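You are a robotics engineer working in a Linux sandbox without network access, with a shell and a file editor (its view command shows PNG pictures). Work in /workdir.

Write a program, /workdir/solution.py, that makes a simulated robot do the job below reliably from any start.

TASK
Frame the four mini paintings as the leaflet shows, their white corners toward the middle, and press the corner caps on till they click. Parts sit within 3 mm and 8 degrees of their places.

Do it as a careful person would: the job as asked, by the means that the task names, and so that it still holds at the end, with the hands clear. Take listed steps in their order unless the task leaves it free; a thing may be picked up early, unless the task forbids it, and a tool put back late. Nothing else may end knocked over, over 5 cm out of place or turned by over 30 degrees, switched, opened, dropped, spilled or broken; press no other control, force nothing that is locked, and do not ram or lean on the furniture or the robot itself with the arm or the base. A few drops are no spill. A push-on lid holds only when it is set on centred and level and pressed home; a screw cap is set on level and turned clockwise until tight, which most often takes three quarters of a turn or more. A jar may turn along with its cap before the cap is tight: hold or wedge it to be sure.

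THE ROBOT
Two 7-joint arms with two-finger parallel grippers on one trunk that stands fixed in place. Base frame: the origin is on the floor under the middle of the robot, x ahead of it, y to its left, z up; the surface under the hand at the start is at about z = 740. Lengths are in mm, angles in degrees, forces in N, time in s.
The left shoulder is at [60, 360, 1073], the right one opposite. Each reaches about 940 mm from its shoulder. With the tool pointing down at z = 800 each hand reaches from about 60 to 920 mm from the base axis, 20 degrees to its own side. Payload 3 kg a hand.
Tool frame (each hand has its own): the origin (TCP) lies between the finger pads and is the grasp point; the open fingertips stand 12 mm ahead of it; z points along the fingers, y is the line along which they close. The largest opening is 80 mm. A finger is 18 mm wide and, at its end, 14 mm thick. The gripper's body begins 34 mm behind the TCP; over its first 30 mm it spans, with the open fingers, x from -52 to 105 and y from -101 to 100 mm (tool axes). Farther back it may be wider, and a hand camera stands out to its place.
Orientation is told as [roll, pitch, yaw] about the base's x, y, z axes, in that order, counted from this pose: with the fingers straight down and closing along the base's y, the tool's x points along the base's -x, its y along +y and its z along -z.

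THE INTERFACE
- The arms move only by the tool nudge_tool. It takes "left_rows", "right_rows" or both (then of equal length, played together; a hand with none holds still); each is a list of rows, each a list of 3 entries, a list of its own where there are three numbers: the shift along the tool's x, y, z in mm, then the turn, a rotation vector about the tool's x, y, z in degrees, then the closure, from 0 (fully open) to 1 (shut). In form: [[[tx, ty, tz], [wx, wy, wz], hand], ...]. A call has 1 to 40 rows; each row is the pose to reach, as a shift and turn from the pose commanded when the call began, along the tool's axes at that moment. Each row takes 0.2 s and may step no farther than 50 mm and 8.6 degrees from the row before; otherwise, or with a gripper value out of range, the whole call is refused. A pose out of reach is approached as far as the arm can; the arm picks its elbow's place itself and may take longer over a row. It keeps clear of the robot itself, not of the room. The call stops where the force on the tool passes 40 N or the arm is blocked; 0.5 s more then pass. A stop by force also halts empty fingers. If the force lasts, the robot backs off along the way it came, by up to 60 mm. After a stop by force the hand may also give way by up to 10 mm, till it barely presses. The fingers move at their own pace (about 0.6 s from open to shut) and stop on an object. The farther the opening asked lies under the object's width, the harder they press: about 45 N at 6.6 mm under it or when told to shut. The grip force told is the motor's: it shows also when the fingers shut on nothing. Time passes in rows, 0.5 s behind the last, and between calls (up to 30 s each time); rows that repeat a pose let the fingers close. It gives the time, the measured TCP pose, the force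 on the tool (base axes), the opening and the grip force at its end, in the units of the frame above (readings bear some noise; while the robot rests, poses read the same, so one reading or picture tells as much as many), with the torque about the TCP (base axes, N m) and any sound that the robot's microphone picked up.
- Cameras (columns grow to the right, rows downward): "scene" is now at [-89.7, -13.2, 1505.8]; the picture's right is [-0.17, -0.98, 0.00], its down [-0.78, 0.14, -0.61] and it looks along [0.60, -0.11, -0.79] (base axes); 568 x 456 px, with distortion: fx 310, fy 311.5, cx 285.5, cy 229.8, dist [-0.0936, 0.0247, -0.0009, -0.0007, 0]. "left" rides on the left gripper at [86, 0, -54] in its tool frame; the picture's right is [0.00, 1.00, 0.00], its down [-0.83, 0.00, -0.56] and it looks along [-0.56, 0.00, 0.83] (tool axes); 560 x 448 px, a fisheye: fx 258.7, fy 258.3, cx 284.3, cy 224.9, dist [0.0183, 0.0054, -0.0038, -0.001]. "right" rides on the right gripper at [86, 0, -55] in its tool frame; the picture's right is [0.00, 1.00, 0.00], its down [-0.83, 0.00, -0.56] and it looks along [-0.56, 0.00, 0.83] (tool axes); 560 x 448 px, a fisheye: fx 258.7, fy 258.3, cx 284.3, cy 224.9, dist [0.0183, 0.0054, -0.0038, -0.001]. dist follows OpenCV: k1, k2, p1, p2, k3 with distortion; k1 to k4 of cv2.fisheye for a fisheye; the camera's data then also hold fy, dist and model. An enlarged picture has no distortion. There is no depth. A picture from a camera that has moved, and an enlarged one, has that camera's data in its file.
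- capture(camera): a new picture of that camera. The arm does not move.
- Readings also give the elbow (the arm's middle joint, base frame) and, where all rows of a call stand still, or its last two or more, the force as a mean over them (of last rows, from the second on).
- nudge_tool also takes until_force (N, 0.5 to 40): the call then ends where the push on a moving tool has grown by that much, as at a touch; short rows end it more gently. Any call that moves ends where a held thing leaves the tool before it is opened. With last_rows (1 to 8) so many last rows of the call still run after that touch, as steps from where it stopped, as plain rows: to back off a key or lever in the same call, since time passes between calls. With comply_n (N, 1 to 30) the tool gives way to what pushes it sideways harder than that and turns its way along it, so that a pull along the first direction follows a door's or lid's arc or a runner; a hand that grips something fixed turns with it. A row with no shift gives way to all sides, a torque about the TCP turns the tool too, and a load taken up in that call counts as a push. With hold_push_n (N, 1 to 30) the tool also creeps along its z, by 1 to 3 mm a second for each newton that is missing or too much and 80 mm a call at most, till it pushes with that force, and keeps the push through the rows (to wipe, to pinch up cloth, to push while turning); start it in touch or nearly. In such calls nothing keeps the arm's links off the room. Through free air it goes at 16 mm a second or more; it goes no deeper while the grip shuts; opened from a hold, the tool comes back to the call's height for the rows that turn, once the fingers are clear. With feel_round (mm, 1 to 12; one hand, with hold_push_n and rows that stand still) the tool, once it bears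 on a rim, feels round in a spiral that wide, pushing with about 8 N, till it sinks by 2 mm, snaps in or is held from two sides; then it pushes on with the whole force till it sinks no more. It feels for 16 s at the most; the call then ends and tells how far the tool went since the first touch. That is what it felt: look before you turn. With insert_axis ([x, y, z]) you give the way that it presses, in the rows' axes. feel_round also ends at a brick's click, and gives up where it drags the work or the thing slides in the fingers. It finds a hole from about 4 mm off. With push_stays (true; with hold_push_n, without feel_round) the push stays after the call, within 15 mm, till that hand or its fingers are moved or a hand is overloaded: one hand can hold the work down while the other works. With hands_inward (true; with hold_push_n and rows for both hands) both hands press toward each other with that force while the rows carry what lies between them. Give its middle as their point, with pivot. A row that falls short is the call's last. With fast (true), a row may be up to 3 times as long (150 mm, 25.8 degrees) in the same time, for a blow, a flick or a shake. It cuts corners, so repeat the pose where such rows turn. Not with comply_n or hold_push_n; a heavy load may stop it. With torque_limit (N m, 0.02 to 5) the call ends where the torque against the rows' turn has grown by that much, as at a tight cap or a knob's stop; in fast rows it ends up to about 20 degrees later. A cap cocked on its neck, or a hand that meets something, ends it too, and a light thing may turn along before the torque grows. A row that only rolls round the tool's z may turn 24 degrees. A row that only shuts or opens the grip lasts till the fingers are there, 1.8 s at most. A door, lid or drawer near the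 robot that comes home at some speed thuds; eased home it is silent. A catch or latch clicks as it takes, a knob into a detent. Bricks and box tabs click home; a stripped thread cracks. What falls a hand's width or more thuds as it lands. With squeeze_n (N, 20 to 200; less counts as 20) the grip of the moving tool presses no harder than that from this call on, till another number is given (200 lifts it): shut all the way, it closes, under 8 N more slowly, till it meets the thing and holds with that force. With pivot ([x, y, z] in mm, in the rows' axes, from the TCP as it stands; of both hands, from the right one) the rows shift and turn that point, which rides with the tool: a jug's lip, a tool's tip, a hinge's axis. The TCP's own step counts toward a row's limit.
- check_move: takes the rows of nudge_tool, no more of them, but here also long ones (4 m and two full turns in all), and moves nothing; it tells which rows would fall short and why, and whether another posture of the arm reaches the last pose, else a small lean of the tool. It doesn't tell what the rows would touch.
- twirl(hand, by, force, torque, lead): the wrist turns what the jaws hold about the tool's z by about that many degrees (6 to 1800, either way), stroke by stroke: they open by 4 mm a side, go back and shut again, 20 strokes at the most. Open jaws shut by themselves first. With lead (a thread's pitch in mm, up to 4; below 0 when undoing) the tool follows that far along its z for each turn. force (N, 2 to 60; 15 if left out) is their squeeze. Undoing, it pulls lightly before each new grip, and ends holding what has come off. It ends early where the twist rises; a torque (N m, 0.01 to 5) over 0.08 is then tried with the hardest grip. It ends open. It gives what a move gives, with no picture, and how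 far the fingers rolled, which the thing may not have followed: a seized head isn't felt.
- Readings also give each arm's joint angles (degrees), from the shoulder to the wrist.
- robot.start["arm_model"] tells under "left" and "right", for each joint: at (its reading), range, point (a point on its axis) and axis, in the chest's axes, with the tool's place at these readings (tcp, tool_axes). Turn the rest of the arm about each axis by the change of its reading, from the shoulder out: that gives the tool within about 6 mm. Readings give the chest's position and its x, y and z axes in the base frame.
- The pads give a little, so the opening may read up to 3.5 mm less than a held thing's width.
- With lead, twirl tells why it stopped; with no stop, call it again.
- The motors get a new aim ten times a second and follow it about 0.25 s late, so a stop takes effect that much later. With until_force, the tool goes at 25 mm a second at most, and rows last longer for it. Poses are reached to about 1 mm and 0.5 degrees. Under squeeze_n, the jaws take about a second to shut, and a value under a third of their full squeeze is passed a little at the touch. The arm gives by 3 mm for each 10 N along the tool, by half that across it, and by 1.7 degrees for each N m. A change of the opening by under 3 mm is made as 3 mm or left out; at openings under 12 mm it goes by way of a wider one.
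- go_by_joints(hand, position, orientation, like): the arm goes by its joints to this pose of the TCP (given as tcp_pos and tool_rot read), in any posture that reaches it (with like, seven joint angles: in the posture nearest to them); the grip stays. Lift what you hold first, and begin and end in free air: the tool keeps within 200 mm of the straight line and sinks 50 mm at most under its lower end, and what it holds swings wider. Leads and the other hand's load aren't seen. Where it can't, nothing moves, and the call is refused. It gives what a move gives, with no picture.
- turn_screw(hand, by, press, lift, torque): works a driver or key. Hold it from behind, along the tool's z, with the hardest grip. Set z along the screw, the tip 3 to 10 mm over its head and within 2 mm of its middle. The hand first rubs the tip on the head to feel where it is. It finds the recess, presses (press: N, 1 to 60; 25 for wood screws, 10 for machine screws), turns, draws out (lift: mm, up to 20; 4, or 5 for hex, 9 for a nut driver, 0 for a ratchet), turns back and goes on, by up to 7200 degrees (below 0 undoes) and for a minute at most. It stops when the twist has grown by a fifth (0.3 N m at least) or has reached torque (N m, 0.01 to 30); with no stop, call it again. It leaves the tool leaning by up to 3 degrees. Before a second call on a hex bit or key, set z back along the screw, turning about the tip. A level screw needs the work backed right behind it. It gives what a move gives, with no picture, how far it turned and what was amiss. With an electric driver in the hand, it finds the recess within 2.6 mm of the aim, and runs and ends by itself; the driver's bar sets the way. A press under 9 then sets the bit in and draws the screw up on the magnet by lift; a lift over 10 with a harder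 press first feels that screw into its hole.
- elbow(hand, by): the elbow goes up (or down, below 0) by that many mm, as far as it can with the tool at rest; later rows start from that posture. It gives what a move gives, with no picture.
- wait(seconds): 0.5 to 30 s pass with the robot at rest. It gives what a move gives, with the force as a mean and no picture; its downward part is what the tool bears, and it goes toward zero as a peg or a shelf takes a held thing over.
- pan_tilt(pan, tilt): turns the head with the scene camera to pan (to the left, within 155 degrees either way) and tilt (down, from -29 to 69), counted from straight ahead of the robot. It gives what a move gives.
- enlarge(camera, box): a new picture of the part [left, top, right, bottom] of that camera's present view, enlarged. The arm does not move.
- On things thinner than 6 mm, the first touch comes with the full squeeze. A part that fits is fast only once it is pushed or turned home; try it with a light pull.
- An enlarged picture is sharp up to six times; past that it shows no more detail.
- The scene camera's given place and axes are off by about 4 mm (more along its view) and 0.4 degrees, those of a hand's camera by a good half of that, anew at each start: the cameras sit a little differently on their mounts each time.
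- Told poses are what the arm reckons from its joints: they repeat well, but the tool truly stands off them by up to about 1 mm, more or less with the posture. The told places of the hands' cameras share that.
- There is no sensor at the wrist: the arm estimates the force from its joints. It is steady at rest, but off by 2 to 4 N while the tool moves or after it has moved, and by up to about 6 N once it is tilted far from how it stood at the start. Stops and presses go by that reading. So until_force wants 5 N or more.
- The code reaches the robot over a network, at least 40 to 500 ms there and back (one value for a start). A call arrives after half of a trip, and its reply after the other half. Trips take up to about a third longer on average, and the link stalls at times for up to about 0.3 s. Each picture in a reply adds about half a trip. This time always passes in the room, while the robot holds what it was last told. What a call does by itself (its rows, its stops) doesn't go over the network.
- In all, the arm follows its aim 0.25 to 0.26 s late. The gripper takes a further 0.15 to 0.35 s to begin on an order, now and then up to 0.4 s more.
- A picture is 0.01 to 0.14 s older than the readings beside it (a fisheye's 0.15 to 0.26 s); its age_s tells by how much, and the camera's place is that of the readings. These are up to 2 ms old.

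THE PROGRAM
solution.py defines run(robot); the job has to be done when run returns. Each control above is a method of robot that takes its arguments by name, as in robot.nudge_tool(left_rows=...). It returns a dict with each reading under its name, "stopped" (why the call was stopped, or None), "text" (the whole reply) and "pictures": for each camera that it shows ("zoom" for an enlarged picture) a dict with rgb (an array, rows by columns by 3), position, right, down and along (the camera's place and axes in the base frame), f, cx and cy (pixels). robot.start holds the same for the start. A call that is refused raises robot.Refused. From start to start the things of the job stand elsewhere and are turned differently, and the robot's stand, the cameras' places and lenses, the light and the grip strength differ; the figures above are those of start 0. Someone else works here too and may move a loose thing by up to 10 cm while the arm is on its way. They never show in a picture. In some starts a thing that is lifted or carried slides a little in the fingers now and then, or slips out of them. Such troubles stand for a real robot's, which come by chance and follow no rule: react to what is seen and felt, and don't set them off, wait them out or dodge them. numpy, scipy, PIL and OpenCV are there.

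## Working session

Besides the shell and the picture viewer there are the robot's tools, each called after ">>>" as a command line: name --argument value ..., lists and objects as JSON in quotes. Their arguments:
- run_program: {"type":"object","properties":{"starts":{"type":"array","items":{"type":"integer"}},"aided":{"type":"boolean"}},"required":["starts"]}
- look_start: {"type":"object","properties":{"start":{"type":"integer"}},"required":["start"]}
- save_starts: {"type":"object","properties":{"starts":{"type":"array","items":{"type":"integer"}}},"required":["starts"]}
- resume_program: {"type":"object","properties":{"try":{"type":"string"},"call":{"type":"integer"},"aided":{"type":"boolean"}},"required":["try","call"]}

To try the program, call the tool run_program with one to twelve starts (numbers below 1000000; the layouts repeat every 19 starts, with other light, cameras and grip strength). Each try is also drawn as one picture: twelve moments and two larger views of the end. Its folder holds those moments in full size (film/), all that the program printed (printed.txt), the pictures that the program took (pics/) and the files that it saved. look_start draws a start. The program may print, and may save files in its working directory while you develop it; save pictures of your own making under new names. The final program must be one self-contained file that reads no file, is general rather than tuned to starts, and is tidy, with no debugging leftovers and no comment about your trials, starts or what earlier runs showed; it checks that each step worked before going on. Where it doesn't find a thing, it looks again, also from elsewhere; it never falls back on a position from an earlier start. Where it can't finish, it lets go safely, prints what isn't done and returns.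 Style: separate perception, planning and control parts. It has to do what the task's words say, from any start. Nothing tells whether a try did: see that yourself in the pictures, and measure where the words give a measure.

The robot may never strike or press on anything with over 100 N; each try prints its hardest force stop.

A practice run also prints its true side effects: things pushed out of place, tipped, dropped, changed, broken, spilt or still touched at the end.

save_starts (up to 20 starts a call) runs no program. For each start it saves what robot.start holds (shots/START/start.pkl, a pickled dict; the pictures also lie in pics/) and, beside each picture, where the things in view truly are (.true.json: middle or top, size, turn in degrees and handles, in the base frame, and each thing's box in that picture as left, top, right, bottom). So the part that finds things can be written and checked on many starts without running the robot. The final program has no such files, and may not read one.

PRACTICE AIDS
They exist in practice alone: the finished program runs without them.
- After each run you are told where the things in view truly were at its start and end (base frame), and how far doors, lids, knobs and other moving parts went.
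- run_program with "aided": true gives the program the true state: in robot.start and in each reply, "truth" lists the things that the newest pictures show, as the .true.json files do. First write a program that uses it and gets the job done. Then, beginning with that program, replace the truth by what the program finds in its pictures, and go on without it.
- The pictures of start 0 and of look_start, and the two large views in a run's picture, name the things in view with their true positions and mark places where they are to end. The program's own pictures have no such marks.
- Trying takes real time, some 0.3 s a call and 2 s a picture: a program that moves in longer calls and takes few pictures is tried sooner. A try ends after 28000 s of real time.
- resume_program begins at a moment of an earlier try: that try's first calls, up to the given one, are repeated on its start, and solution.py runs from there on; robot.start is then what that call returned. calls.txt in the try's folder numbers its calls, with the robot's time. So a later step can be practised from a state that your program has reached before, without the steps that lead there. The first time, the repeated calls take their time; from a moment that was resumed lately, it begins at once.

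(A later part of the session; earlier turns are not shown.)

```bash
cd /workdir; cat src/d_picture.py src/e_kit.py
```

```text
# ======================================================================================
# Perception: pictures, and fitting outlines to their edges
# ======================================================================================

def told_frame(shot):
    """The pose that the robot tells for the camera of a picture."""
    told = np.column_stack([shot['right'], shot['down'], shot['along']])
    return pose(Rotation.from_matrix(told).as_matrix(), shot['position'])


class Picture:
    """A picture with the pose of its camera. blinds are boxes of the robot that stand in its view."""

    def __init__(self, shot, frame=None, blinds=Boxes()):
        self.frame = told_frame(shot) if frame is None else frame
        self.eye = self.frame[:3, 3]
        self.rgb = shot['rgb'].astype(np.float32)
        self.size = np.array(self.rgb.shape[1::-1])
        self.focal = np.array([shot['f'], shot.get('fy', shot['f'])])
        self.centre = np.array([shot['cx'], shot['cy']])
        self.model, self.dist = shot.get('model'), shot.get('dist')
        self.blinds = blinds
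        self.grey = np.ones(3)
        self._blurred = {}

    def project(self, points):
        """The pixel of each point, and whether it lies in the picture."""
        local = (np.asarray(points) - self.eye) @ self.frame[:3, :3]
        x, y, z = local[..., 0], local[..., 1], local[..., 2]
        if self.model == 'fisheye':
            radius = np.hypot(x, y) + 1e-9
            angle = np.arctan2(radius, z)
            scale = angle * np.polyval([*self.dist[::-1], 1.0], angle * angle) / radius
            u, v, ahead = x * scale, y * scale, angle < 1.05
        else:
            ahead = z > 0.3 * np.hypot(x, y)
            z = np.maximum(z, 1.0)
            u, v = x / z, y / z
            if self.model:
                k1, k2, p1, p2, k3 = self.dist
                r2 = np.minimum(u * u + v * v, 4.0)
                scale = 1 + r2 * (k1 + r2 * (k2 + r2 * k3))
                u, v = (u * scale + 2 * p1 * u * v + p2 * (r2 + 2 * u * u),
                        v * scale + p1 * (r2 + 2 * v * v) + 2 * p2 * u * v)
        pixels = np.stack([u, v], axis=-1) * self.focal + self.centre
        return pixels, ahead & np.all((pixels > 3) & (pixels < self.size - 4), axis=-1)

    def shows(self, points, *occluders):
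        seen = self.project(points)[1]
        for boxes in (self.blinds, *occluders):
            seen &= ~boxes.hide(self.eye, points)
        return seen

    def sample(self, pixels, blur=0.6):
        """The colours at an array of pixels."""
        if blur not in self._blurred:
            self._blurred[blur] = cv2.GaussianBlur(self.rgb, (0, 0), blur)
        flat = np.asarray(pixels, np.float32).reshape(-1, 2)
        padded = np.resize(flat, (len(flat) // 1024 + 1, 1024, 2))
        colours = cv2.remap(self._blurred[blur], padded, None, cv2.INTER_LINEAR, borderMode=cv2.BORDER_REPLICATE)
        return colours.reshape(-1, 3)[:len(flat)].reshape(*np.shape(pixels)[:-1], 3)

    def colours(self, points, blur=0.6):
        """The colours at points in the room, balanced so that the work board is (1, 1, 1)."""
        return self.sample(self.project(points)[0], blur) / self.grey


class Shape:
    """What shows of a thing: sharp edges, turned surfaces, and the solids that hide them."""

    def __init__(self, solids=Boxes()):
        self.solids = solids
        self.points, self.tangents = np.empty((2, 0, 3))
        self.normals = np.empty((0, 2, 3))
        self.weights = np.empty(0)
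        self.turned = np.empty((0, 6))

    def add(self, points, tangents, first, second, weight):
        points, tangents, first, second = np.broadcast_arrays(points, tangents, first, second)
        self.points = np.vstack([self.points, points])
        self.tangents = np.vstack([self.tangents, tangents])
        self.normals = np.vstack([self.normals, np.stack([first, second], axis=1)])
        self.weights = np.append(self.weights, np.full(len(points), weight))

    def line(self, start, end, first, second=None, step=3.0, weight=1.0):
        """An edge between the faces with the normals first and second."""
        start, end = np.array(start, float), np.array(end, float)
        count = max(2, round(np.linalg.norm(end - start) / step))
        points = start + ((np.arange(count) + 0.5) / count)[:, None] * (end - start)
        self.add(points, unit(end - start), first, first if second is None else second, weight)

    def box(self, span, step=3.0, weight=1.0, skip=()):
        """The edges of a box, but for those of the faces (axis, side) in skip."""
        span = np.reshape(span, (3, 2))
        for along in range(3):
            a, b = (along + 1) % 3, (along + 2) % 3
            for i, j in itertools.product((0, 1), repeat=2):
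                if (a, i) not in skip and (b, j) not in skip:
                    ends = np.zeros((2, 3))
                    ends[:, along], ends[:, a], ends[:, b] = span[along], span[a, i], span[b, j]
                    self.line(*ends, np.eye(3)[a] * (2 * i - 1), np.eye(3)[b] * (2 * j - 1), step, weight)

    def circle(self, centre, radius, facing, rim=False, count=10, weight=1.0):
        """A hole's mouth, or the rim of a cylinder, on a face whose normal is facing * z."""
        angles = np.linspace(0, 2 * np.pi, count, endpoint=False)
        out = np.column_stack([np.cos(angles), np.sin(angles), np.zeros(count)])
        self.add(centre + radius * out, np.cross(EZ, out), facing * EZ, out if rim else facing * EZ, weight)

    def lathe(self, x, y, radii, heights, slopes=0.0):
        """A surface turned about an upright axis; slopes are the angles of its normals above the level."""
        rows = np.column_stack(np.broadcast_arrays(x, y, radii, heights, np.cos(np.radians(slopes)),
                                                   np.sin(np.radians(slopes))))
        self.turned = np.vstack([self.turned, rows])

    def outline(self, eye):
        """The points, tangents and weights of the edges that face an eye (in the shape's own frame)."""
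        facing = np.einsum('nkj,nj->nk', self.normals, unit(eye - self.points)).max(1) > 0.08
        found = [(self.points[facing], self.tangents[facing], self.weights[facing])]
        x, y, radius, z, outward, upward = self.turned.T
        cosine = (radius - upward * (eye[2] - z) / outward) / (np.hypot(eye[0] - x, eye[1] - y) + 1e-6)
        for side in (-1, 1):
            angle = np.arctan2(eye[1] - y, eye[0] - x) + side * np.arccos(np.clip(cosine, -1, 1))
            points = np.column_stack([x + radius * np.cos(angle), y + radius * np.sin(angle), z])
            normals = np.column_stack([outward * np.cos(angle), outward * np.sin(angle), upward])
            real = np.abs(cosine) < 1
            found.append((points[real], unit(np.cross(normals, eye - points))[real], np.ones(real.sum())))
        points, tangents, weights = map(np.concatenate, zip(*found))
        clear = ~self.solids.grown(-0.6).hide(eye, points)
        return points[clear], tangents[clear], weights[clear]


class Match:
    """The visible edge points of a placed shape, each with the picture's edge found within reach (mm) of it."""

    FAINT = 0.022

    def __init__(self, shape, frame, picture, occluders, reach):
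        local, tangents, weights = shape.outline(apply(inverse(frame), picture.eye))
        seen = picture.shows(apply(frame, local), occluders)
        self.picture, self.local, self.weights = picture, local[seen], weights[seen]
        points, tangents = apply(frame, self.local), tangents[seen] @ frame[:3, :3].T
        pixels = picture.project(points)[0]
        along = picture.project(points + tangents)[0] - pixels
        self.across = unit(along)[:, ::-1] * (1, -1)
        sideways = picture.project(points + unit(np.cross(tangents, points - picture.eye)))[0] - pixels
        self.scale = np.abs(np.sum(sideways * self.across, axis=1)) + 1e-6
        self.pixels = self.found = pixels
        self.strength = np.zeros(len(points))
        if len(points):
            self._search(unit(along), max(2.0, reach * np.median(self.scale)))

    def _search(self, along, reach):
        step = 1 if reach < 14 else 2 if reach < 28 else 4
        offsets = np.arange(-(reach // step) - 2, reach // step + 3) * step
        line = self.pixels[:, None] + offsets[:, None] * self.across[:, None]
        length = max(1.5 * step, min(4.0, 0.5 * np.median(self.scale)))
        before, middle, after = (self.picture.sample(line + k * length * along[:, None], 0.6 * step)
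                                 for k in (-1, 0, 1))
        mean = (before + middle + after) / 3
        slope = np.linalg.norm(mean[:, 2:] - mean[:, :-2], axis=2) / 2
        slant = np.linalg.norm(after - before, axis=2)[:, 1:-1] / (2 * length / step)
        contrast = np.maximum(slope - 1.2 * slant, 0) / (np.linalg.norm(mean[:, 1:-1], axis=2) + 30)
        left, peak, right = slope[:, :-2], slope[:, 1:-1], slope[:, 2:]
        strength = np.where((peak >= left) & (peak > right), contrast[:, 1:-1], 0)
        strength = strength ** 2 / (strength ** 2 + self.FAINT ** 2)
        pick = np.arange(len(line)), np.argmax(strength * np.exp(-1.2 * (offsets[2:-2] / reach) ** 2), axis=1)
        fine = (left - right)[pick] / np.minimum(2 * (left - 2 * peak + right)[pick], -1e-6)
        self.found = self.pixels + (offsets[2:-2][pick[1]] + step * np.clip(fine, -0.5, 0.5))[:, None] * self.across
        self.strength = strength[pick]

    def misses(self, frame):
        """How far (mm) each point lies off its edge when the shape is at frame."""
        pixels = self.picture.project(apply(frame, self.local))[0]
        return np.sum((pixels - self.found) * self.across, axis=1) / self.scale

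    def agreement(self, frame):
        """For each point, from 0 to 1, how well an edge bears it out."""
        return self.strength * np.exp(-0.5 * (self.misses(frame) / (0.3 + 0.6 / self.scale)) ** 2)


def fit_terms(terms, spread, reaches):
    """Least squares for parameters that are zero give or take spread.

    Each term is (shape, picture, occluders, place), where place(parameters) is the shape's pose.
    """
    spread = np.asarray(spread, float)
    values = np.zeros(len(spread))
    probes = np.diag(np.full(len(spread), 0.02))
    for reach in reaches:
        matches = [Match(shape, place(values), picture, occluders, reach) for shape, picture, occluders, place in terms]

        def misses(at):
            return np.concatenate([match.misses(term[3](at)) for match, term in zip(matches, terms)])

        noise = np.concatenate([0.15 + 0.5 / match.scale for match in matches])
        trust = np.concatenate([match.strength * match.weights for match in matches]) / noise ** 2
        origin, base = values, misses(values)
        slopes = np.column_stack([(misses(values + probe) - base) / 0.02 for probe in probes])
        for softness in (1.0, 0.6, 0.4, 0.3):
            residual = base + slopes @ (values - origin)
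            weight = 0.25 * trust / (1 + (residual / np.maximum(softness * reach, noise)) ** 2) ** 2
            normal = slopes.T @ (slopes * weight[:, None]) + np.diag(spread ** -2)
            values = values - np.linalg.solve(normal, slopes.T @ (weight * residual) + values / spread ** 2)
    return values


def nudged(frame, values, basis=np.eye(3)):
    """The pose shifted and turned about its own origin by six values along the axes of basis."""
    return pose(rot(basis @ values[3:6]) @ frame[:3, :3], frame[:3, 3] + basis @ values[:3])


def fit(shape, frame, pictures, spread, reaches, occluders=Boxes(), basis=np.eye(3)):
    """The pose near frame at which the shape's edges lie on those in the pictures."""
    terms = [(shape, picture, occluders, lambda values: nudged(frame, values, basis)) for picture in pictures]
    return nudged(frame, fit_terms(terms, spread, reaches), basis)


def support(shape, frame, pictures, occluders=Boxes()):
    """The share of the shape's visible edges that the pictures bear out, and how much of them is visible."""
    matches = [Match(shape, frame, picture, occluders, 1.0) for picture in pictures]
    amount = sum(match.weights.sum() for match in matches)
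    return sum(match.weights @ match.agreement(frame) for match in matches) / (amount + 3), amount


# ======================================================================================
# The kit and its leaflet. The board's frame lies on top of the work board, under the
# middle of the back panel, with x toward the panel's hanger.
# ======================================================================================

BOARD_THICKNESS = 18.0
BOARD_SPAN = np.array([[-175.0, 145.0], [-360.0, 360.0]])
PANEL_TOP, PEG_TOP, POST_TOP = 8.0, 20.0, 40.0
QUARTERS = ((1, 1), (1, -1), (-1, 1), (-1, -1))
ACROSS = turn(EZ, -90)


def board_shape():
    """The work board with the back panel in its jig."""
    shape = Shape()
    for s in (-1, 1):
        shape.line((s * 93.9, -70 if s < 0 else 20, PANEL_TOP), (s * 93.9, 70, PANEL_TOP), EZ, step=6)
        shape.line((BOARD_SPAN[0, (s + 1) // 2], -355, 0), (BOARD_SPAN[0, (s + 1) // 2], 355, 0), EZ, step=12)
        shape.line((-170, s * 360, 0), (140, s * 360, 0), EZ, step=12)
    for s, t in QUARTERS:
        shape.line((s * 93.9, t * 75, PANEL_TOP), (s * 93.9, t * 110, PANEL_TOP), EZ, step=5)
        shape.line((s * 90, t * 114, PANEL_TOP), (0, t * 114, PANEL_TOP), EZ, step=6)
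        shape.line((s * 101.7, t * 76, 7.4), (s * 101.7, t * 120, 7.4), EZ, step=5)
        shape.line((s * 94, t * 121.7, 7.4), (0, t * 121.7, 7.4), EZ, step=6)
        shape.lathe(s * 84, t * 104, 2.9, np.linspace(12, 38, 14))
        shape.circle((s * 84, t * 104, POST_TOP), 2.9, 1, rim=True)
        for y in (30, 58):
            shape.lathe(s * 34, t * y, 2.9, np.linspace(10, 18, 4))
            shape.circle((s * 34, t * y, PEG_TOP), 2.9, 1, rim=True)
    return shape


def spacer_shape():
    span = (-26, 26, -16, 16, -10, 10)
    shape = Shape(Boxes.spanning(span))
    shape.box(span, step=2.5)
    for s, t in QUARTERS:
        shape.circle((s * 14, 0, t * 10), 3.5, t)
    return shape


def painting_shape():
    span = (-35, 35, -25, 25, -8, 8)
    shape = Shape(Boxes.spanning(span))
    shape.box(span, step=2.5)
    return shape


def rail_shape(length, laps):
    """A rail whose half laps are at its top (laps = 1) or its bottom (laps = -1)."""
    end, shoulder = length / 2, length / 2 - 18
    whole, short = (-end, end, -9, 9, *sorted((0, 12 * laps))), (-shoulder, shoulder, -9, 9, *sorted((0, -12 * laps)))
    shape = Shape(Boxes.spanning(whole, short, (-shoulder, shoulder, -9, 9, -2, 2)))
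    shape.box(whole, step=4, weight=0.6, skip=[(2, int(laps < 0))])
    shape.box(short, step=4, weight=0.6, skip=[(2, int(laps > 0))])
    for s, t in QUARTERS:
        shape.line((s * shoulder, t * 9, 0), (s * end, t * 9, 0), -laps * EZ, t * EY)
        shape.line((s * end, t * 9, 0), (s * end, 0, 0), -laps * EZ, s * EX)
        shape.circle((s * (end - 9), 0, 6 * (laps + t)), 3.8, t)
    return shape


def cap_shape():
    shape = Shape()
    shape.circle((0, 0, -6.75), 7.5, -1, rim=True, count=28)
    shape.circle((0, 0, 4.35), 7.5, 1, rim=True, count=28)
    shape.circle((0, 0, -6.75), 3.3, -1, count=14)
    shape.lathe(0, 0, 7.5, np.linspace(-5.8, 3.4, 7))
    return shape


@dataclass(eq=False)
class Kind:
    """A kind of part. Its frame lies in its middle, with x along it and z up in the finished frame."""

    name: str
    size: tuple
    shape: Shape
    places: list
    symmetries: tuple = (np.eye(4),)
    lead: float = 0.0

    def __post_init__(self):
        self.half = np.array(self.size) / 2
        self.box = Boxes(np.eye(4), self.half)
        self.solids = self.shape.solids if len(self.shape.solids) else self.box


def painting(colour, quarter):
    return Kind(f'{colour} painting', (70, 50, 16), painting_shape(),
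                [shift(34 * quarter[0], 44 * quarter[1], PANEL_TOP + 18) @ ACROSS], lead=10)


HALF_TURNS = (np.eye(4), turn(EZ, 180))
BOARD = board_shape()
SPACER = Kind('spacer', (52, 32, 20), spacer_shape(),
              [shift(34 * s, 44 * t, PANEL_TOP + 10) @ ACROSS for s, t in QUARTERS], HALF_TURNS, PEG_TOP - PANEL_TOP)
PAINTINGS = [painting(*entry) for entry in zip(('teal', 'pink', 'gold', 'blue'), QUARTERS)]
LONG_RAIL = Kind('long rail', (226, 18, 24), rail_shape(226, -1),
                 [shift(84 * s, 0, PANEL_TOP + 12) @ ACROSS for s in (1, -1)], HALF_TURNS, POST_TOP - PANEL_TOP)
SHORT_RAIL = Kind('short rail', (186, 18, 24), rail_shape(186, 1),
                  [shift(0, 104 * s, PANEL_TOP + 12) for s in (1, -1)], HALF_TURNS, POST_TOP - PANEL_TOP - 12)
CAP = Kind('cap', (15, 15, 13.5), cap_shape(), [shift(84 * s, 104 * t, PANEL_TOP + 24 + 6.75) for s, t in QUARTERS],
           tuple(turn(EZ, angle) for angle in range(0, 360, 15)), POST_TOP - PANEL_TOP - 24)
STEPS = ([SPACER], PAINTINGS, [LONG_RAIL], [SHORT_RAIL], [CAP])


def pads_shape():
    """The edges of the wide open fingers' dark pads, in the tool's frame."""
    shape = Shape()
    for s in (-1, 1):
        shape.line((8.75, s * 49.2, -4.8), (8.75, s * 49.2, 7), EX, step=0.7)
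        shape.line((7.75, s * 48.2, -5.8), (-7.75, s * 48.2, -5.8), -EZ, step=0.7)
        shape.line((8.75, s * 41, 9.27), (8.75, s * 47.5, 9.27), EX, step=0.35)
        shape.line((-8.75, s * 41, -5.8), (-8.75, s * 47.5, -5.8), -EZ, step=0.35)
    return shape
```

```bash
cd /workdir; cat src/h_control.py dev/find0.py dev/dbg.py dev/e4.py dev/lib.py
```

```text
# ======================================================================================
# Control: the hands
# ======================================================================================

def tool_pose(reply, side):
    angles = Rotation.from_euler('xyz', reply[f'{side}_tool_rot'], degrees=True)
    return pose(angles.as_matrix() @ TOOL_DOWN, reply[f'{side}_tcp_pos'])


def between(start, end, pace):
    """Poses from start to end, no farther apart than pace and than a row may turn."""
    distance, angle = apart(start, end)
    count = int(np.ceil(max(distance / pace, angle / 8.2, 1e-6)))
    way = rotvec(start[:3, :3].T @ end[:3, :3])
    return [pose(start[:3, :3] @ rot(way * share), start[:3, 3] + share * (end - start)[:3, 3])
            for share in np.arange(1, count + 1) / count]


class Hand:
    """One arm with its gripper and its camera."""

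    def __init__(self, robot, side):
        self.robot, self.side = robot, side
        self.outward = 1 if side == 'left' else -1
        self.kinematics = Kinematics(robot.start, side)
        self.read(robot.start)
        self.opening = 80.0
        self.lens = robot.start['pictures'][side]
        self.mount = inverse(self.pose) @ told_frame(self.lens)

    def read(self, reply):
        self.pose = tool_pose(reply, self.side)
        self.gap = reply[f'{self.side}_finger_gap']
        self.force = np.array(reply[f'{self.side}_contact_force'])
        self.joints = np.array(reply[f'{self.side}_joint angles'])

    def rows(self, poses):
        steps = inverse(self.pose) @ np.array(poses)
        return [[step[:3, 3].tolist(), rotvec(step).tolist(), 1 - self.opening / 80] for step in steps]

    def play(self, poses, **options):
        reply = self.robot.nudge_tool(**{f'{self.side}_rows': self.rows(poses)}, **options)
        self.read(reply)
        return reply

    def move(self, *path, pace=45.0, **options):
        """Go through the poses of the path. Returns the last reply, which tells if the move was stopped."""
        poses = [step for start, end in zip([self.pose, *path], path) for step in between(start, end, pace)]
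        poses.append(poses[-1])
        while True:
            turned = np.cumsum([apart(a, b)[1] for a, b in zip([self.pose, *poses], poses)])
            count = min(36, np.searchsorted(turned, 165.0))
            reply = self.play(poses[:count], **options)
            poses = poses[count:]
            if reply['stopped'] or not poses:
                return reply
            poses = between(self.pose, poses[0], 45.0) + poses[1:]

    def settle(self, goal, within=0.25):
        for _ in range(4):
            distance, angle = apart(self.pose, goal)
            if distance < within and angle < within:
                break
            self.move(goal)

    def set_opening(self, opening, **options):
        self.opening = float(np.clip(opening, 0, 80))
        return self.play([self.pose] * 2, **options)

    def picture(self, shot):
        return Picture(shot, self.pose @ self.mount, (finger_boxes(self.gap).grown(0.5) + PALM).moved(self.pose))

    def look(self, points=None):
        """A picture from the hand's camera, enlarged to the given points if there are any."""
        if points is None:
            return self.picture(self.robot.capture(camera=self.side)['pictures'][self.side])
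        whole = self.picture(self.lens)
        pixels = whole.project(points)[0]
        middle, half = (pixels.min(0) + pixels.max(0)) / 2, max(40.0, np.ptp(pixels, axis=0).max() / 2)
        low = np.clip(middle - half, 0, whole.size - 60)
        high = np.clip(middle + half, low + 60, whole.size)
        return self.picture(self.robot.enlarge(camera=self.side, box=[int(v) for v in (*low, *high)])['pictures']['zoom'])

    def calibrate(self):
        """Find where the camera truly sits, from how it sees the open fingers."""
        pads = [Boxes.spanning((-12, 12, *sorted((s * 34, s * 56)), -9, 15)).moved(self.pose) for s in (-1, 1)]
        pictures = [self.look(pad.corners()) for pad in pads]
        for picture in pictures:
            picture.blinds = Boxes()
        shape = pads_shape()
        seen = fit(shape, self.pose, pictures, (3, 3, 3, 0.02, 0.02, 0.02), (6, 4, 2, 1, 0.5))
        self.mount = inverse(seen) @ self.pose @ self.mount
        return support(shape, seen, pictures)[0]
TABLE_Z=740.
def find_board_roughly(picture):
    step=5.0
    xs,ys=np.arange(150,1000,step),np.arange(-750,750,step)
    grid=np.stack(np.broadcast_arrays(xs[:,None],ys[None],TABLE_Z+20),axis=-1)
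    colour=np.log(picture.colours(grid)+4)
    warmth,light=colour[...,0]-colour[...,2],colour.mean(2)
    offsets=np.arange(-430,431,step)
    best=(-1,None)
    for yaw in range(-60,61,4):
        c,s=np.cos(np.radians(yaw)),np.sin(np.radians(yaw))
        x,y=offsets[:,None]*c+offsets*s,offsets*c-offsets[:,None]*s
        def within(a,b,x0=0): return (np.abs(x-x0)<a)&(np.abs(y)<b)
        def mean(image,mask): return cv2.filter2D(image.astype(np.float32),-1,(mask/mask.sum()).astype(np.float32))
        board=within(160,360)&~within(105,125,15)
        dark=mean(light,within(135,155,15)&~within(105,125,15))-mean(light,within(90,110,15))
        cool=mean(warmth,within(190,390)&~within(165,365))-mean(warmth,board)
        score=np.maximum(dark,0)*np.maximum(cool,0)
        i,j=np.unravel_index(np.argmax(score),score.shape)
        if score[i,j]>best[0]: best=(score[i,j],pose(rot(EZ*yaw),(xs[i],ys[j],TABLE_Z+18)))
    return best


import pickle,time,os
np.set_printoptions(suppress=True,linewidth=200,precision=2)
LOG=open('log.txt','w')
def log(*a):
    print(*a,file=LOG); LOG.flush()
_play=Hand.play
def play(self,poses,**kw):
    o=_play(self,poses,**kw); k=self.side
    extra=[l for l in o['text'].split('\n') if not l.startswith(('left','right','chest','head','clock'))]
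    log('  ',k[0],o['clock'],'n',len(poses),'aim',poses[-1][:3,3].round(1),'err',(self.pose-poses[-1])[:3,3].round(1),round(apart(self.pose,poses[-1])[1],1),'F',o[k+'_contact_force'],'gap',self.gap,o[k+'_finger_force'],kw or '',o['stopped'] or '',extra or '')
    return o
Hand.play=play
def draw(pic,items,scale=1,gamma=0.7):
    im=(255*(pic.rgb[...,::-1]/255.)**gamma).astype(np.uint8).copy()
    for it in items:
        m=Match(it[0],it[1],pic,it[2] if len(it)>2 else Boxes(),1.0)
        for uv,a in zip(m.pixels,m.agreement(it[1])):
            cv2.circle(im,tuple((uv*16).astype(int)),16,(0,255,0) if a>0.4 else (0,0,255),-1,cv2.LINE_AA,4)
    return im
def keep(name,pic,items=()):
    cv2.imwrite('d_'+name+'.jpg',draw(pic,items))
def down(x,y,z,yaw=0,pitch=0): return pose(rot(EZ*yaw)@TOOL_DOWN@rot(EY*pitch),(x,y,z))
def run(robot):
    start=int(os.getcwd().split('start')[-1]); OFF={17:0,4:0.7,36:1.3,23:2.0}.get(start,0)
    H={k:Hand(robot,k) for k in ('left','right')}
    B=find_board_roughly(Picture(robot.start['pictures']['scene']))[1]@shift(15)
    truth={}
    for k,h in H.items():
        h.move(B@down(-59,190*h.outward,246)); log('cal',h.calibrate(),h.mount[:3,3])
    pics=[h.look() for h in H.values()]
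    B=fit(BOARD,B,pics,(15,15,5,1,1,3),(25,15,8,4,2,1.5)); log('board',B[:3,3],rotvec(B),support(BOARD,B,pics))
    T=[t for k in ('left','right','scene') for t in robot.capture(camera=k)['truth']]
    parts=[]
    for t in T:
        kind={'spacer block':SPACER,'long rail':LONG_RAIL,'short rail':SHORT_RAIL,'corner cap':CAP,**{p.name.replace(' ',' mini '):p for p in PAINTINGS}}.get(t['name'])
        if kind and not any(np.linalg.norm(p[1][:3,3]-t['centre'])<3 for p in parts): parts.append([kind,pose(rot(EZ*t['yaw']),t['centre']),False])
    log(len(parts))
    park=lambda h: h.move(raised(h.pose,max(0,B[2,3]+200-h.pose[2,3])),B@down(-60,330*h.outward,230))
    for h in H.values(): park(h)
    def occl(skip=None):
        b=Boxes()
        for p in parts:
            if p is not skip: b=b+p[0].solids.moved(p[1]).grown(1)
        return b
    h=H['left']
    if start in (17,4):
        h.opening=0; h.move(B@down(100,400,60)); pic=h.look(); Bl=fit(BOARD,B,[pic],(2,2,2,.2,.2,.2),(4,2,1.5),occl()); log('Bl',Bl[:3,3])
        if start==17: y0,x0=360,-120
        else: y0,x0=360,-60
        h.move(B@down(x0,353,60)); h.move(B@down(x0,353,16)); h.move(B@down(x0,353,6),pace=2,until_force=6); log('TOUCH mat',apply(inverse(B),h.pose[:3,3]))
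        for depth in (4,10,16):
            h.move(B@down(x0,h.pose[1,3]-B[1,3],30),B@down(x0,385,30),B@down(x0,385,12-depth)); h.settle(B@down(x0,385,12-depth))
            h.move(B@down(x0,365,12-depth),pace=2,until_force=6); log('TOUCH wall',depth,apply(inverse(B),h.pose[:3,3])); h.move(B@down(x0,385,12-depth))
        h.opening=80; park(h)
    last=None; n=0
    for step in STEPS:
        for kind in step:
            for place in kind.places:
                n+=1
                free=[p for p in parts if p[0] is kind and not p[2] and p[1][2,3]>760]
                if not free: continue
                part=min(free,key=lambda p:np.linalg.norm((p[1]-B@place)[:3,3])); part[2]=True
                h=H['left' if part[1][1,3]>B[1,3] else 'right']
                if last not in (None,h): park(last)
                last=h
                depth={'spacer':14,'cap':9}.get(kind.name,12); top=kind.half[2]
                best=None
                for a in (range(0,360,15) if kind is CAP else (0,90,180,270)):
                    G=down(0,0,top+12-depth,a); w=15 if kind is CAP else 2*kind.half[1 if a%180==0 else 0]
                    if w>75: continue
                    for S in kind.symmetries[:2]:
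                        q,ok=h.kinematics.solve([part[1]@G,B@place@S@G,raised(part[1]@G,80)])
                        c=(finger_boxes(w,min(80,w+12))+HAND).moved(part[1]@G).clearance(occl(part))
                        wall=Boxes.spanning((290,300,-500,500,-20,300),(175,290,-500,500,-20,300)).moved(B)
                        if ok.all() and c>0 and HAND.moved(B@place@S@G).clearance(wall)>0 and HAND.moved(part[1]@G).clearance(wall)>0:
                            cost=np.abs(q[:,6]-(h.kinematics.low[6]+h.kinematics.high[6])/2).max()+0.5*abs(q[0,6]-q[1,6])-3*min(c,10)
                            if best is None or cost<best[0]: best=(cost,G,S,w,q)
                if best is None: log('no grasp',kind.name); continue
                _,G,S,w,q=best; log('PART',n,kind.name,h.side,part[1][:3,3],'w',w,q[:2].round(0).tolist())
                def travel(goal,qg):
                    ys=np.unwrap([heading(t@pose(TOOL_DOWN)) for t in h.kinematics.forward(np.linspace(h.joints,qg,12))[0]],period=360)
                    z=max(h.pose[2,3],goal[2,3],B[2,3]+85); y1=ys[-1]+(heading(goal@pose(TOOL_DOWN))-ys[-1]+180)%360-180
                    path=[raised(h.pose,z-h.pose[2,3])]+[down(*(h.pose[:2,3]+(goal-h.pose)[:2,3]*f),z,ys[0]+(y1-ys[0])*f) for f in (1/3,2/3,1)]+[goal]
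                    if n in (1,5): t=time.time(); log('CHECK',robot.check_move(**{h.side+'_rows':h.rows(path)}),time.time()-t)
                    h.move(*path)
                h.opening=80; travel(raised(part[1]@G,70),q[2])
                pic=h.look(kind.box.grown(15).moved(part[1]).corners()); old=part[1]
                part[1]=fit(kind.shape,old,[pic],(3,3,1,.3,.3,3),(4,2,1,.7),occl(part)); log('seen',(part[1]-old)[:3,3],support(kind.shape,part[1],[pic],occl(part))); keep(f'{n}a',pic,[(kind.shape,part[1],occl(part))])
                h.opening=min(80,w+12); h.move(raised(part[1]@G,15)); h.move(part[1]@G,pace=8); h.settle(part[1]@G,.5)
                h.set_opening(0,squeeze_n=30); held=inverse(h.pose)@part[1]; held[1,3]=0
                goal=B@place@S
                travel(raised(goal,kind.lead+14)@inverse(held),q[1])
                view=np.vstack([kind.box.grown(6).moved(h.pose@held).corners(),kind.box.grown(10).moved(goal).corners()])
                pics=[h.look(),h.look(view if 'rail' not in kind.name else apply(h.pose,[[0,-25,0],[0,25,0],[90,-25,50],[90,25,50]]))]
                now=fit(kind.shape,h.pose@held,pics,(2,.3,1,1,2,1),(3,2,1,.7),basis=h.pose[:3,:3]); h2=inverse(h.pose)@now
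                part[1]=now; Bl=fit(BOARD,B,pics,(2,2,2,.3,.3,.3),(3,2,1,1),occl())
                log('held',(h2-held)[:3,3],rotvec(h2@inverse(held)),support(kind.shape,now,pics),'board',(Bl-B)[:3,3],rotvec(Bl@inverse(B)),support(BOARD,Bl,pics,occl()))
                for i,p in enumerate(pics): keep(f'{n}b{i}',p,[(kind.shape,now),(BOARD,Bl,occl())])
                pickle.dump(dict(pics=pics,pose=h.pose,held=held,h2=h2,B=B,Bl=Bl,kind=kind.name,occl=occl(part)),open(f'fit{n}.pkl','wb')) if False else None
                ang=np.radians(n*67); goal=shift(OFF*np.cos(ang),OFF*np.sin(ang))@Bl@place@S; tool=goal@inverse(h2)
                h.move(raised(tool,kind.lead+3)); h.settle(raised(tool,kind.lead+3))
                o=h.move(raised(tool,-4),pace=3,until_force=7); log('SEAT',kind.name,'off',OFF,apply(inverse(Bl@place),(h.pose@h2)[:3,3]))
                if (h.pose-tool)[2,3]>(2 if kind is not CAP else 6.5) + 3*('paint' in kind.name):
                    o=h.play([h.pose]*3,hold_push_n=10,feel_round=3); log('SEAT2',kind.name,apply(inverse(Bl@place),(h.pose@h2)[:3,3]))
                    if (h.pose-tool)[2,3]>2: h.move(raised(h.pose,-4-(h.pose-tool)[2,3]),pace=3,until_force=7); log('SEAT3',kind.name,apply(inverse(Bl@place),(h.pose@h2)[:3,3]))
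                if kind is CAP:
                    for f in (12,20,30):
                        o=h.move(raised(h.pose,-12),pace=2,until_force=f); log('PRESS',f,apply(inverse(Bl@place),(h.pose@h2)[:3,3]))
                        if 'click' in o['text']: break
                part[1]=h.pose@h2
                h.set_opening(w+3.5); h.move(raised(h.pose,25),pace=10); h.opening=80; h.move(raised(h.pose,45))
                pic=h.look(kind.box.grown(15).moved(part[1]).corners())
                part[1]=fit(kind.shape,part[1],[pic],(2,2,2,1,1,2),(3,2,1,.7),occl(part)); log('AFTER',apply(inverse(Bl@place),part[1][:3,3]),support(kind.shape,part[1],[pic],occl(part))); keep(f'{n}c',pic,[(kind.shape,part[1],occl(part))])
    park(last)
import pickle,time,json,sys,glob
for f in ['src/a_geometry.py','src/c_robot.py','src/d_picture.py']: exec(open('/workdir/'+f).read())
np.set_printoptions(suppress=True,linewidth=180,precision=2)
MAT={0:(485,-80),1:(485,70),2:(435,20),3:(485,-80),4:(435,-30),5:(585,70),6:(685,-30),7:(485,20),8:(435,70),9:(435,70),10:(485,-30),11:(485,70),12:(435,-30),13:(535,120),14:(435,120),15:(485,120),16:(535,20),17:(435,70),18:(685,-30)}
def tcp(read,k): return pose(Rotation.from_euler('xyz',read[k+'_tool_rot'],degrees=True).as_matrix()@TOOL_DOWN,read[k+'_tcp_pos'])
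def draw(pic,items,scale=1,gamma=0.7):
    im=(255*(pic.rgb[...,::-1]/255.)**gamma).astype(np.uint8).copy()
    if scale!=1: im=cv2.resize(im,None,fx=scale,fy=scale,interpolation=cv2.INTER_CUBIC)
    for it in items:
        m=Match(it[0],it[1],pic,it[2] if len(it)>2 else Boxes(),1.0)
        for uv,a in zip(m.pixels,m.agreement(it[1])):
            cv2.circle(im,tuple((((uv+0.5)*scale-0.5)*16).astype(int)),16,(0,255,0) if a>0.4 else (0,0,255),-1,cv2.LINE_AA,4)
    return im
def tile(ims,cols,path,size=None):
    if size: ims=[cv2.resize(i,None,fx=size/max(i.shape[:2]),fy=size/max(i.shape[:2]),interpolation=cv2.INTER_AREA) for i in ims]
    h=max(i.shape[0] for i in ims); w=max(i.shape[1] for i in ims)
    ims=[np.pad(i,((0,h-i.shape[0]),(0,w-i.shape[1]),(0,0))) for i in ims]
    while len(ims)%cols: ims.append(np.zeros_like(ims[0]))
    cv2.imwrite(path,np.vstack([np.hstack(ims[i:i+cols]) for i in range(0,len(ims),cols)]))
def fit_shape(make,P,free,views,reaches,prior=1.0,spread=(5,5,5,2,2,2),blind=None):
    """views: list of [pic, frame]; fits shape params and each frame"""
    P=dict(P)
    for reach in reaches:
        sh=make(P); n=len(free); H=np.eye(n)/prior**2*0.01; g=np.zeros(n)
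        pert=[make({**P,k:P[k]+1e-3}) for k in free]
        for v in views:
            v[1]=fit(sh,v[1],[v[0]],spread,[reach])
            pic,T=v; m=Match(sh,T,pic,Boxes(),reach); eye=apply(inverse(T),pic.eye)
            loc=sh.outline(eye)[0]; seen=pic.shows(apply(T,loc),Boxes()); r=m.misses(T); cols=[]; base=m.local
            for s2 in pert:
                l2=s2.outline(eye)[0]
                if l2.shape!=loc.shape: cols.append(np.zeros(len(r))); continue
                m.local=l2[seen]; cols.append((m.misses(T)-r)/1e-3)
            m.local=base
            A=np.column_stack(cols); B=np.column_stack([(m.misses(nudged(T,p))-r)/0.01 for p in np.eye(6)*0.01])
            noise=0.1+0.5/m.scale; w=m.strength/noise**2/(1+(r/np.maximum(0.3*reach,noise))**2)**2
            BB=B.T@(B*w[:,None])+np.diag(1/np.array(spread,float)**2); K=np.linalg.solve(BB,B.T@(A*w[:,None]))
            H+=A.T@(A*w[:,None])-(A*w[:,None]).T@B@K; g+=(A-B@K).T@(w*r)
        d=-np.linalg.solve(H,g)
        for k,x in zip(free,d): P[k]+=x
    print({k:(round(float(P[k]),2),round(float(s),2)) for k,s in zip(free,np.sqrt(np.diag(np.linalg.inv(H))))})
    return P
MOUNT=pose(axes([-0.562,0,0.827],[-0.827,0,-0.562]),(85.5,0,-55))
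def handpic(shot):
    p=Picture(shot); p.tool=p.frame@inverse(MOUNT)
    p.blinds=Boxes.spanning((-10,10,38,70,-34,13),(-10,10,-70,-38,-34,13),(-22,22,-102,102,-100,-33)).moved(p.tool); return p
```

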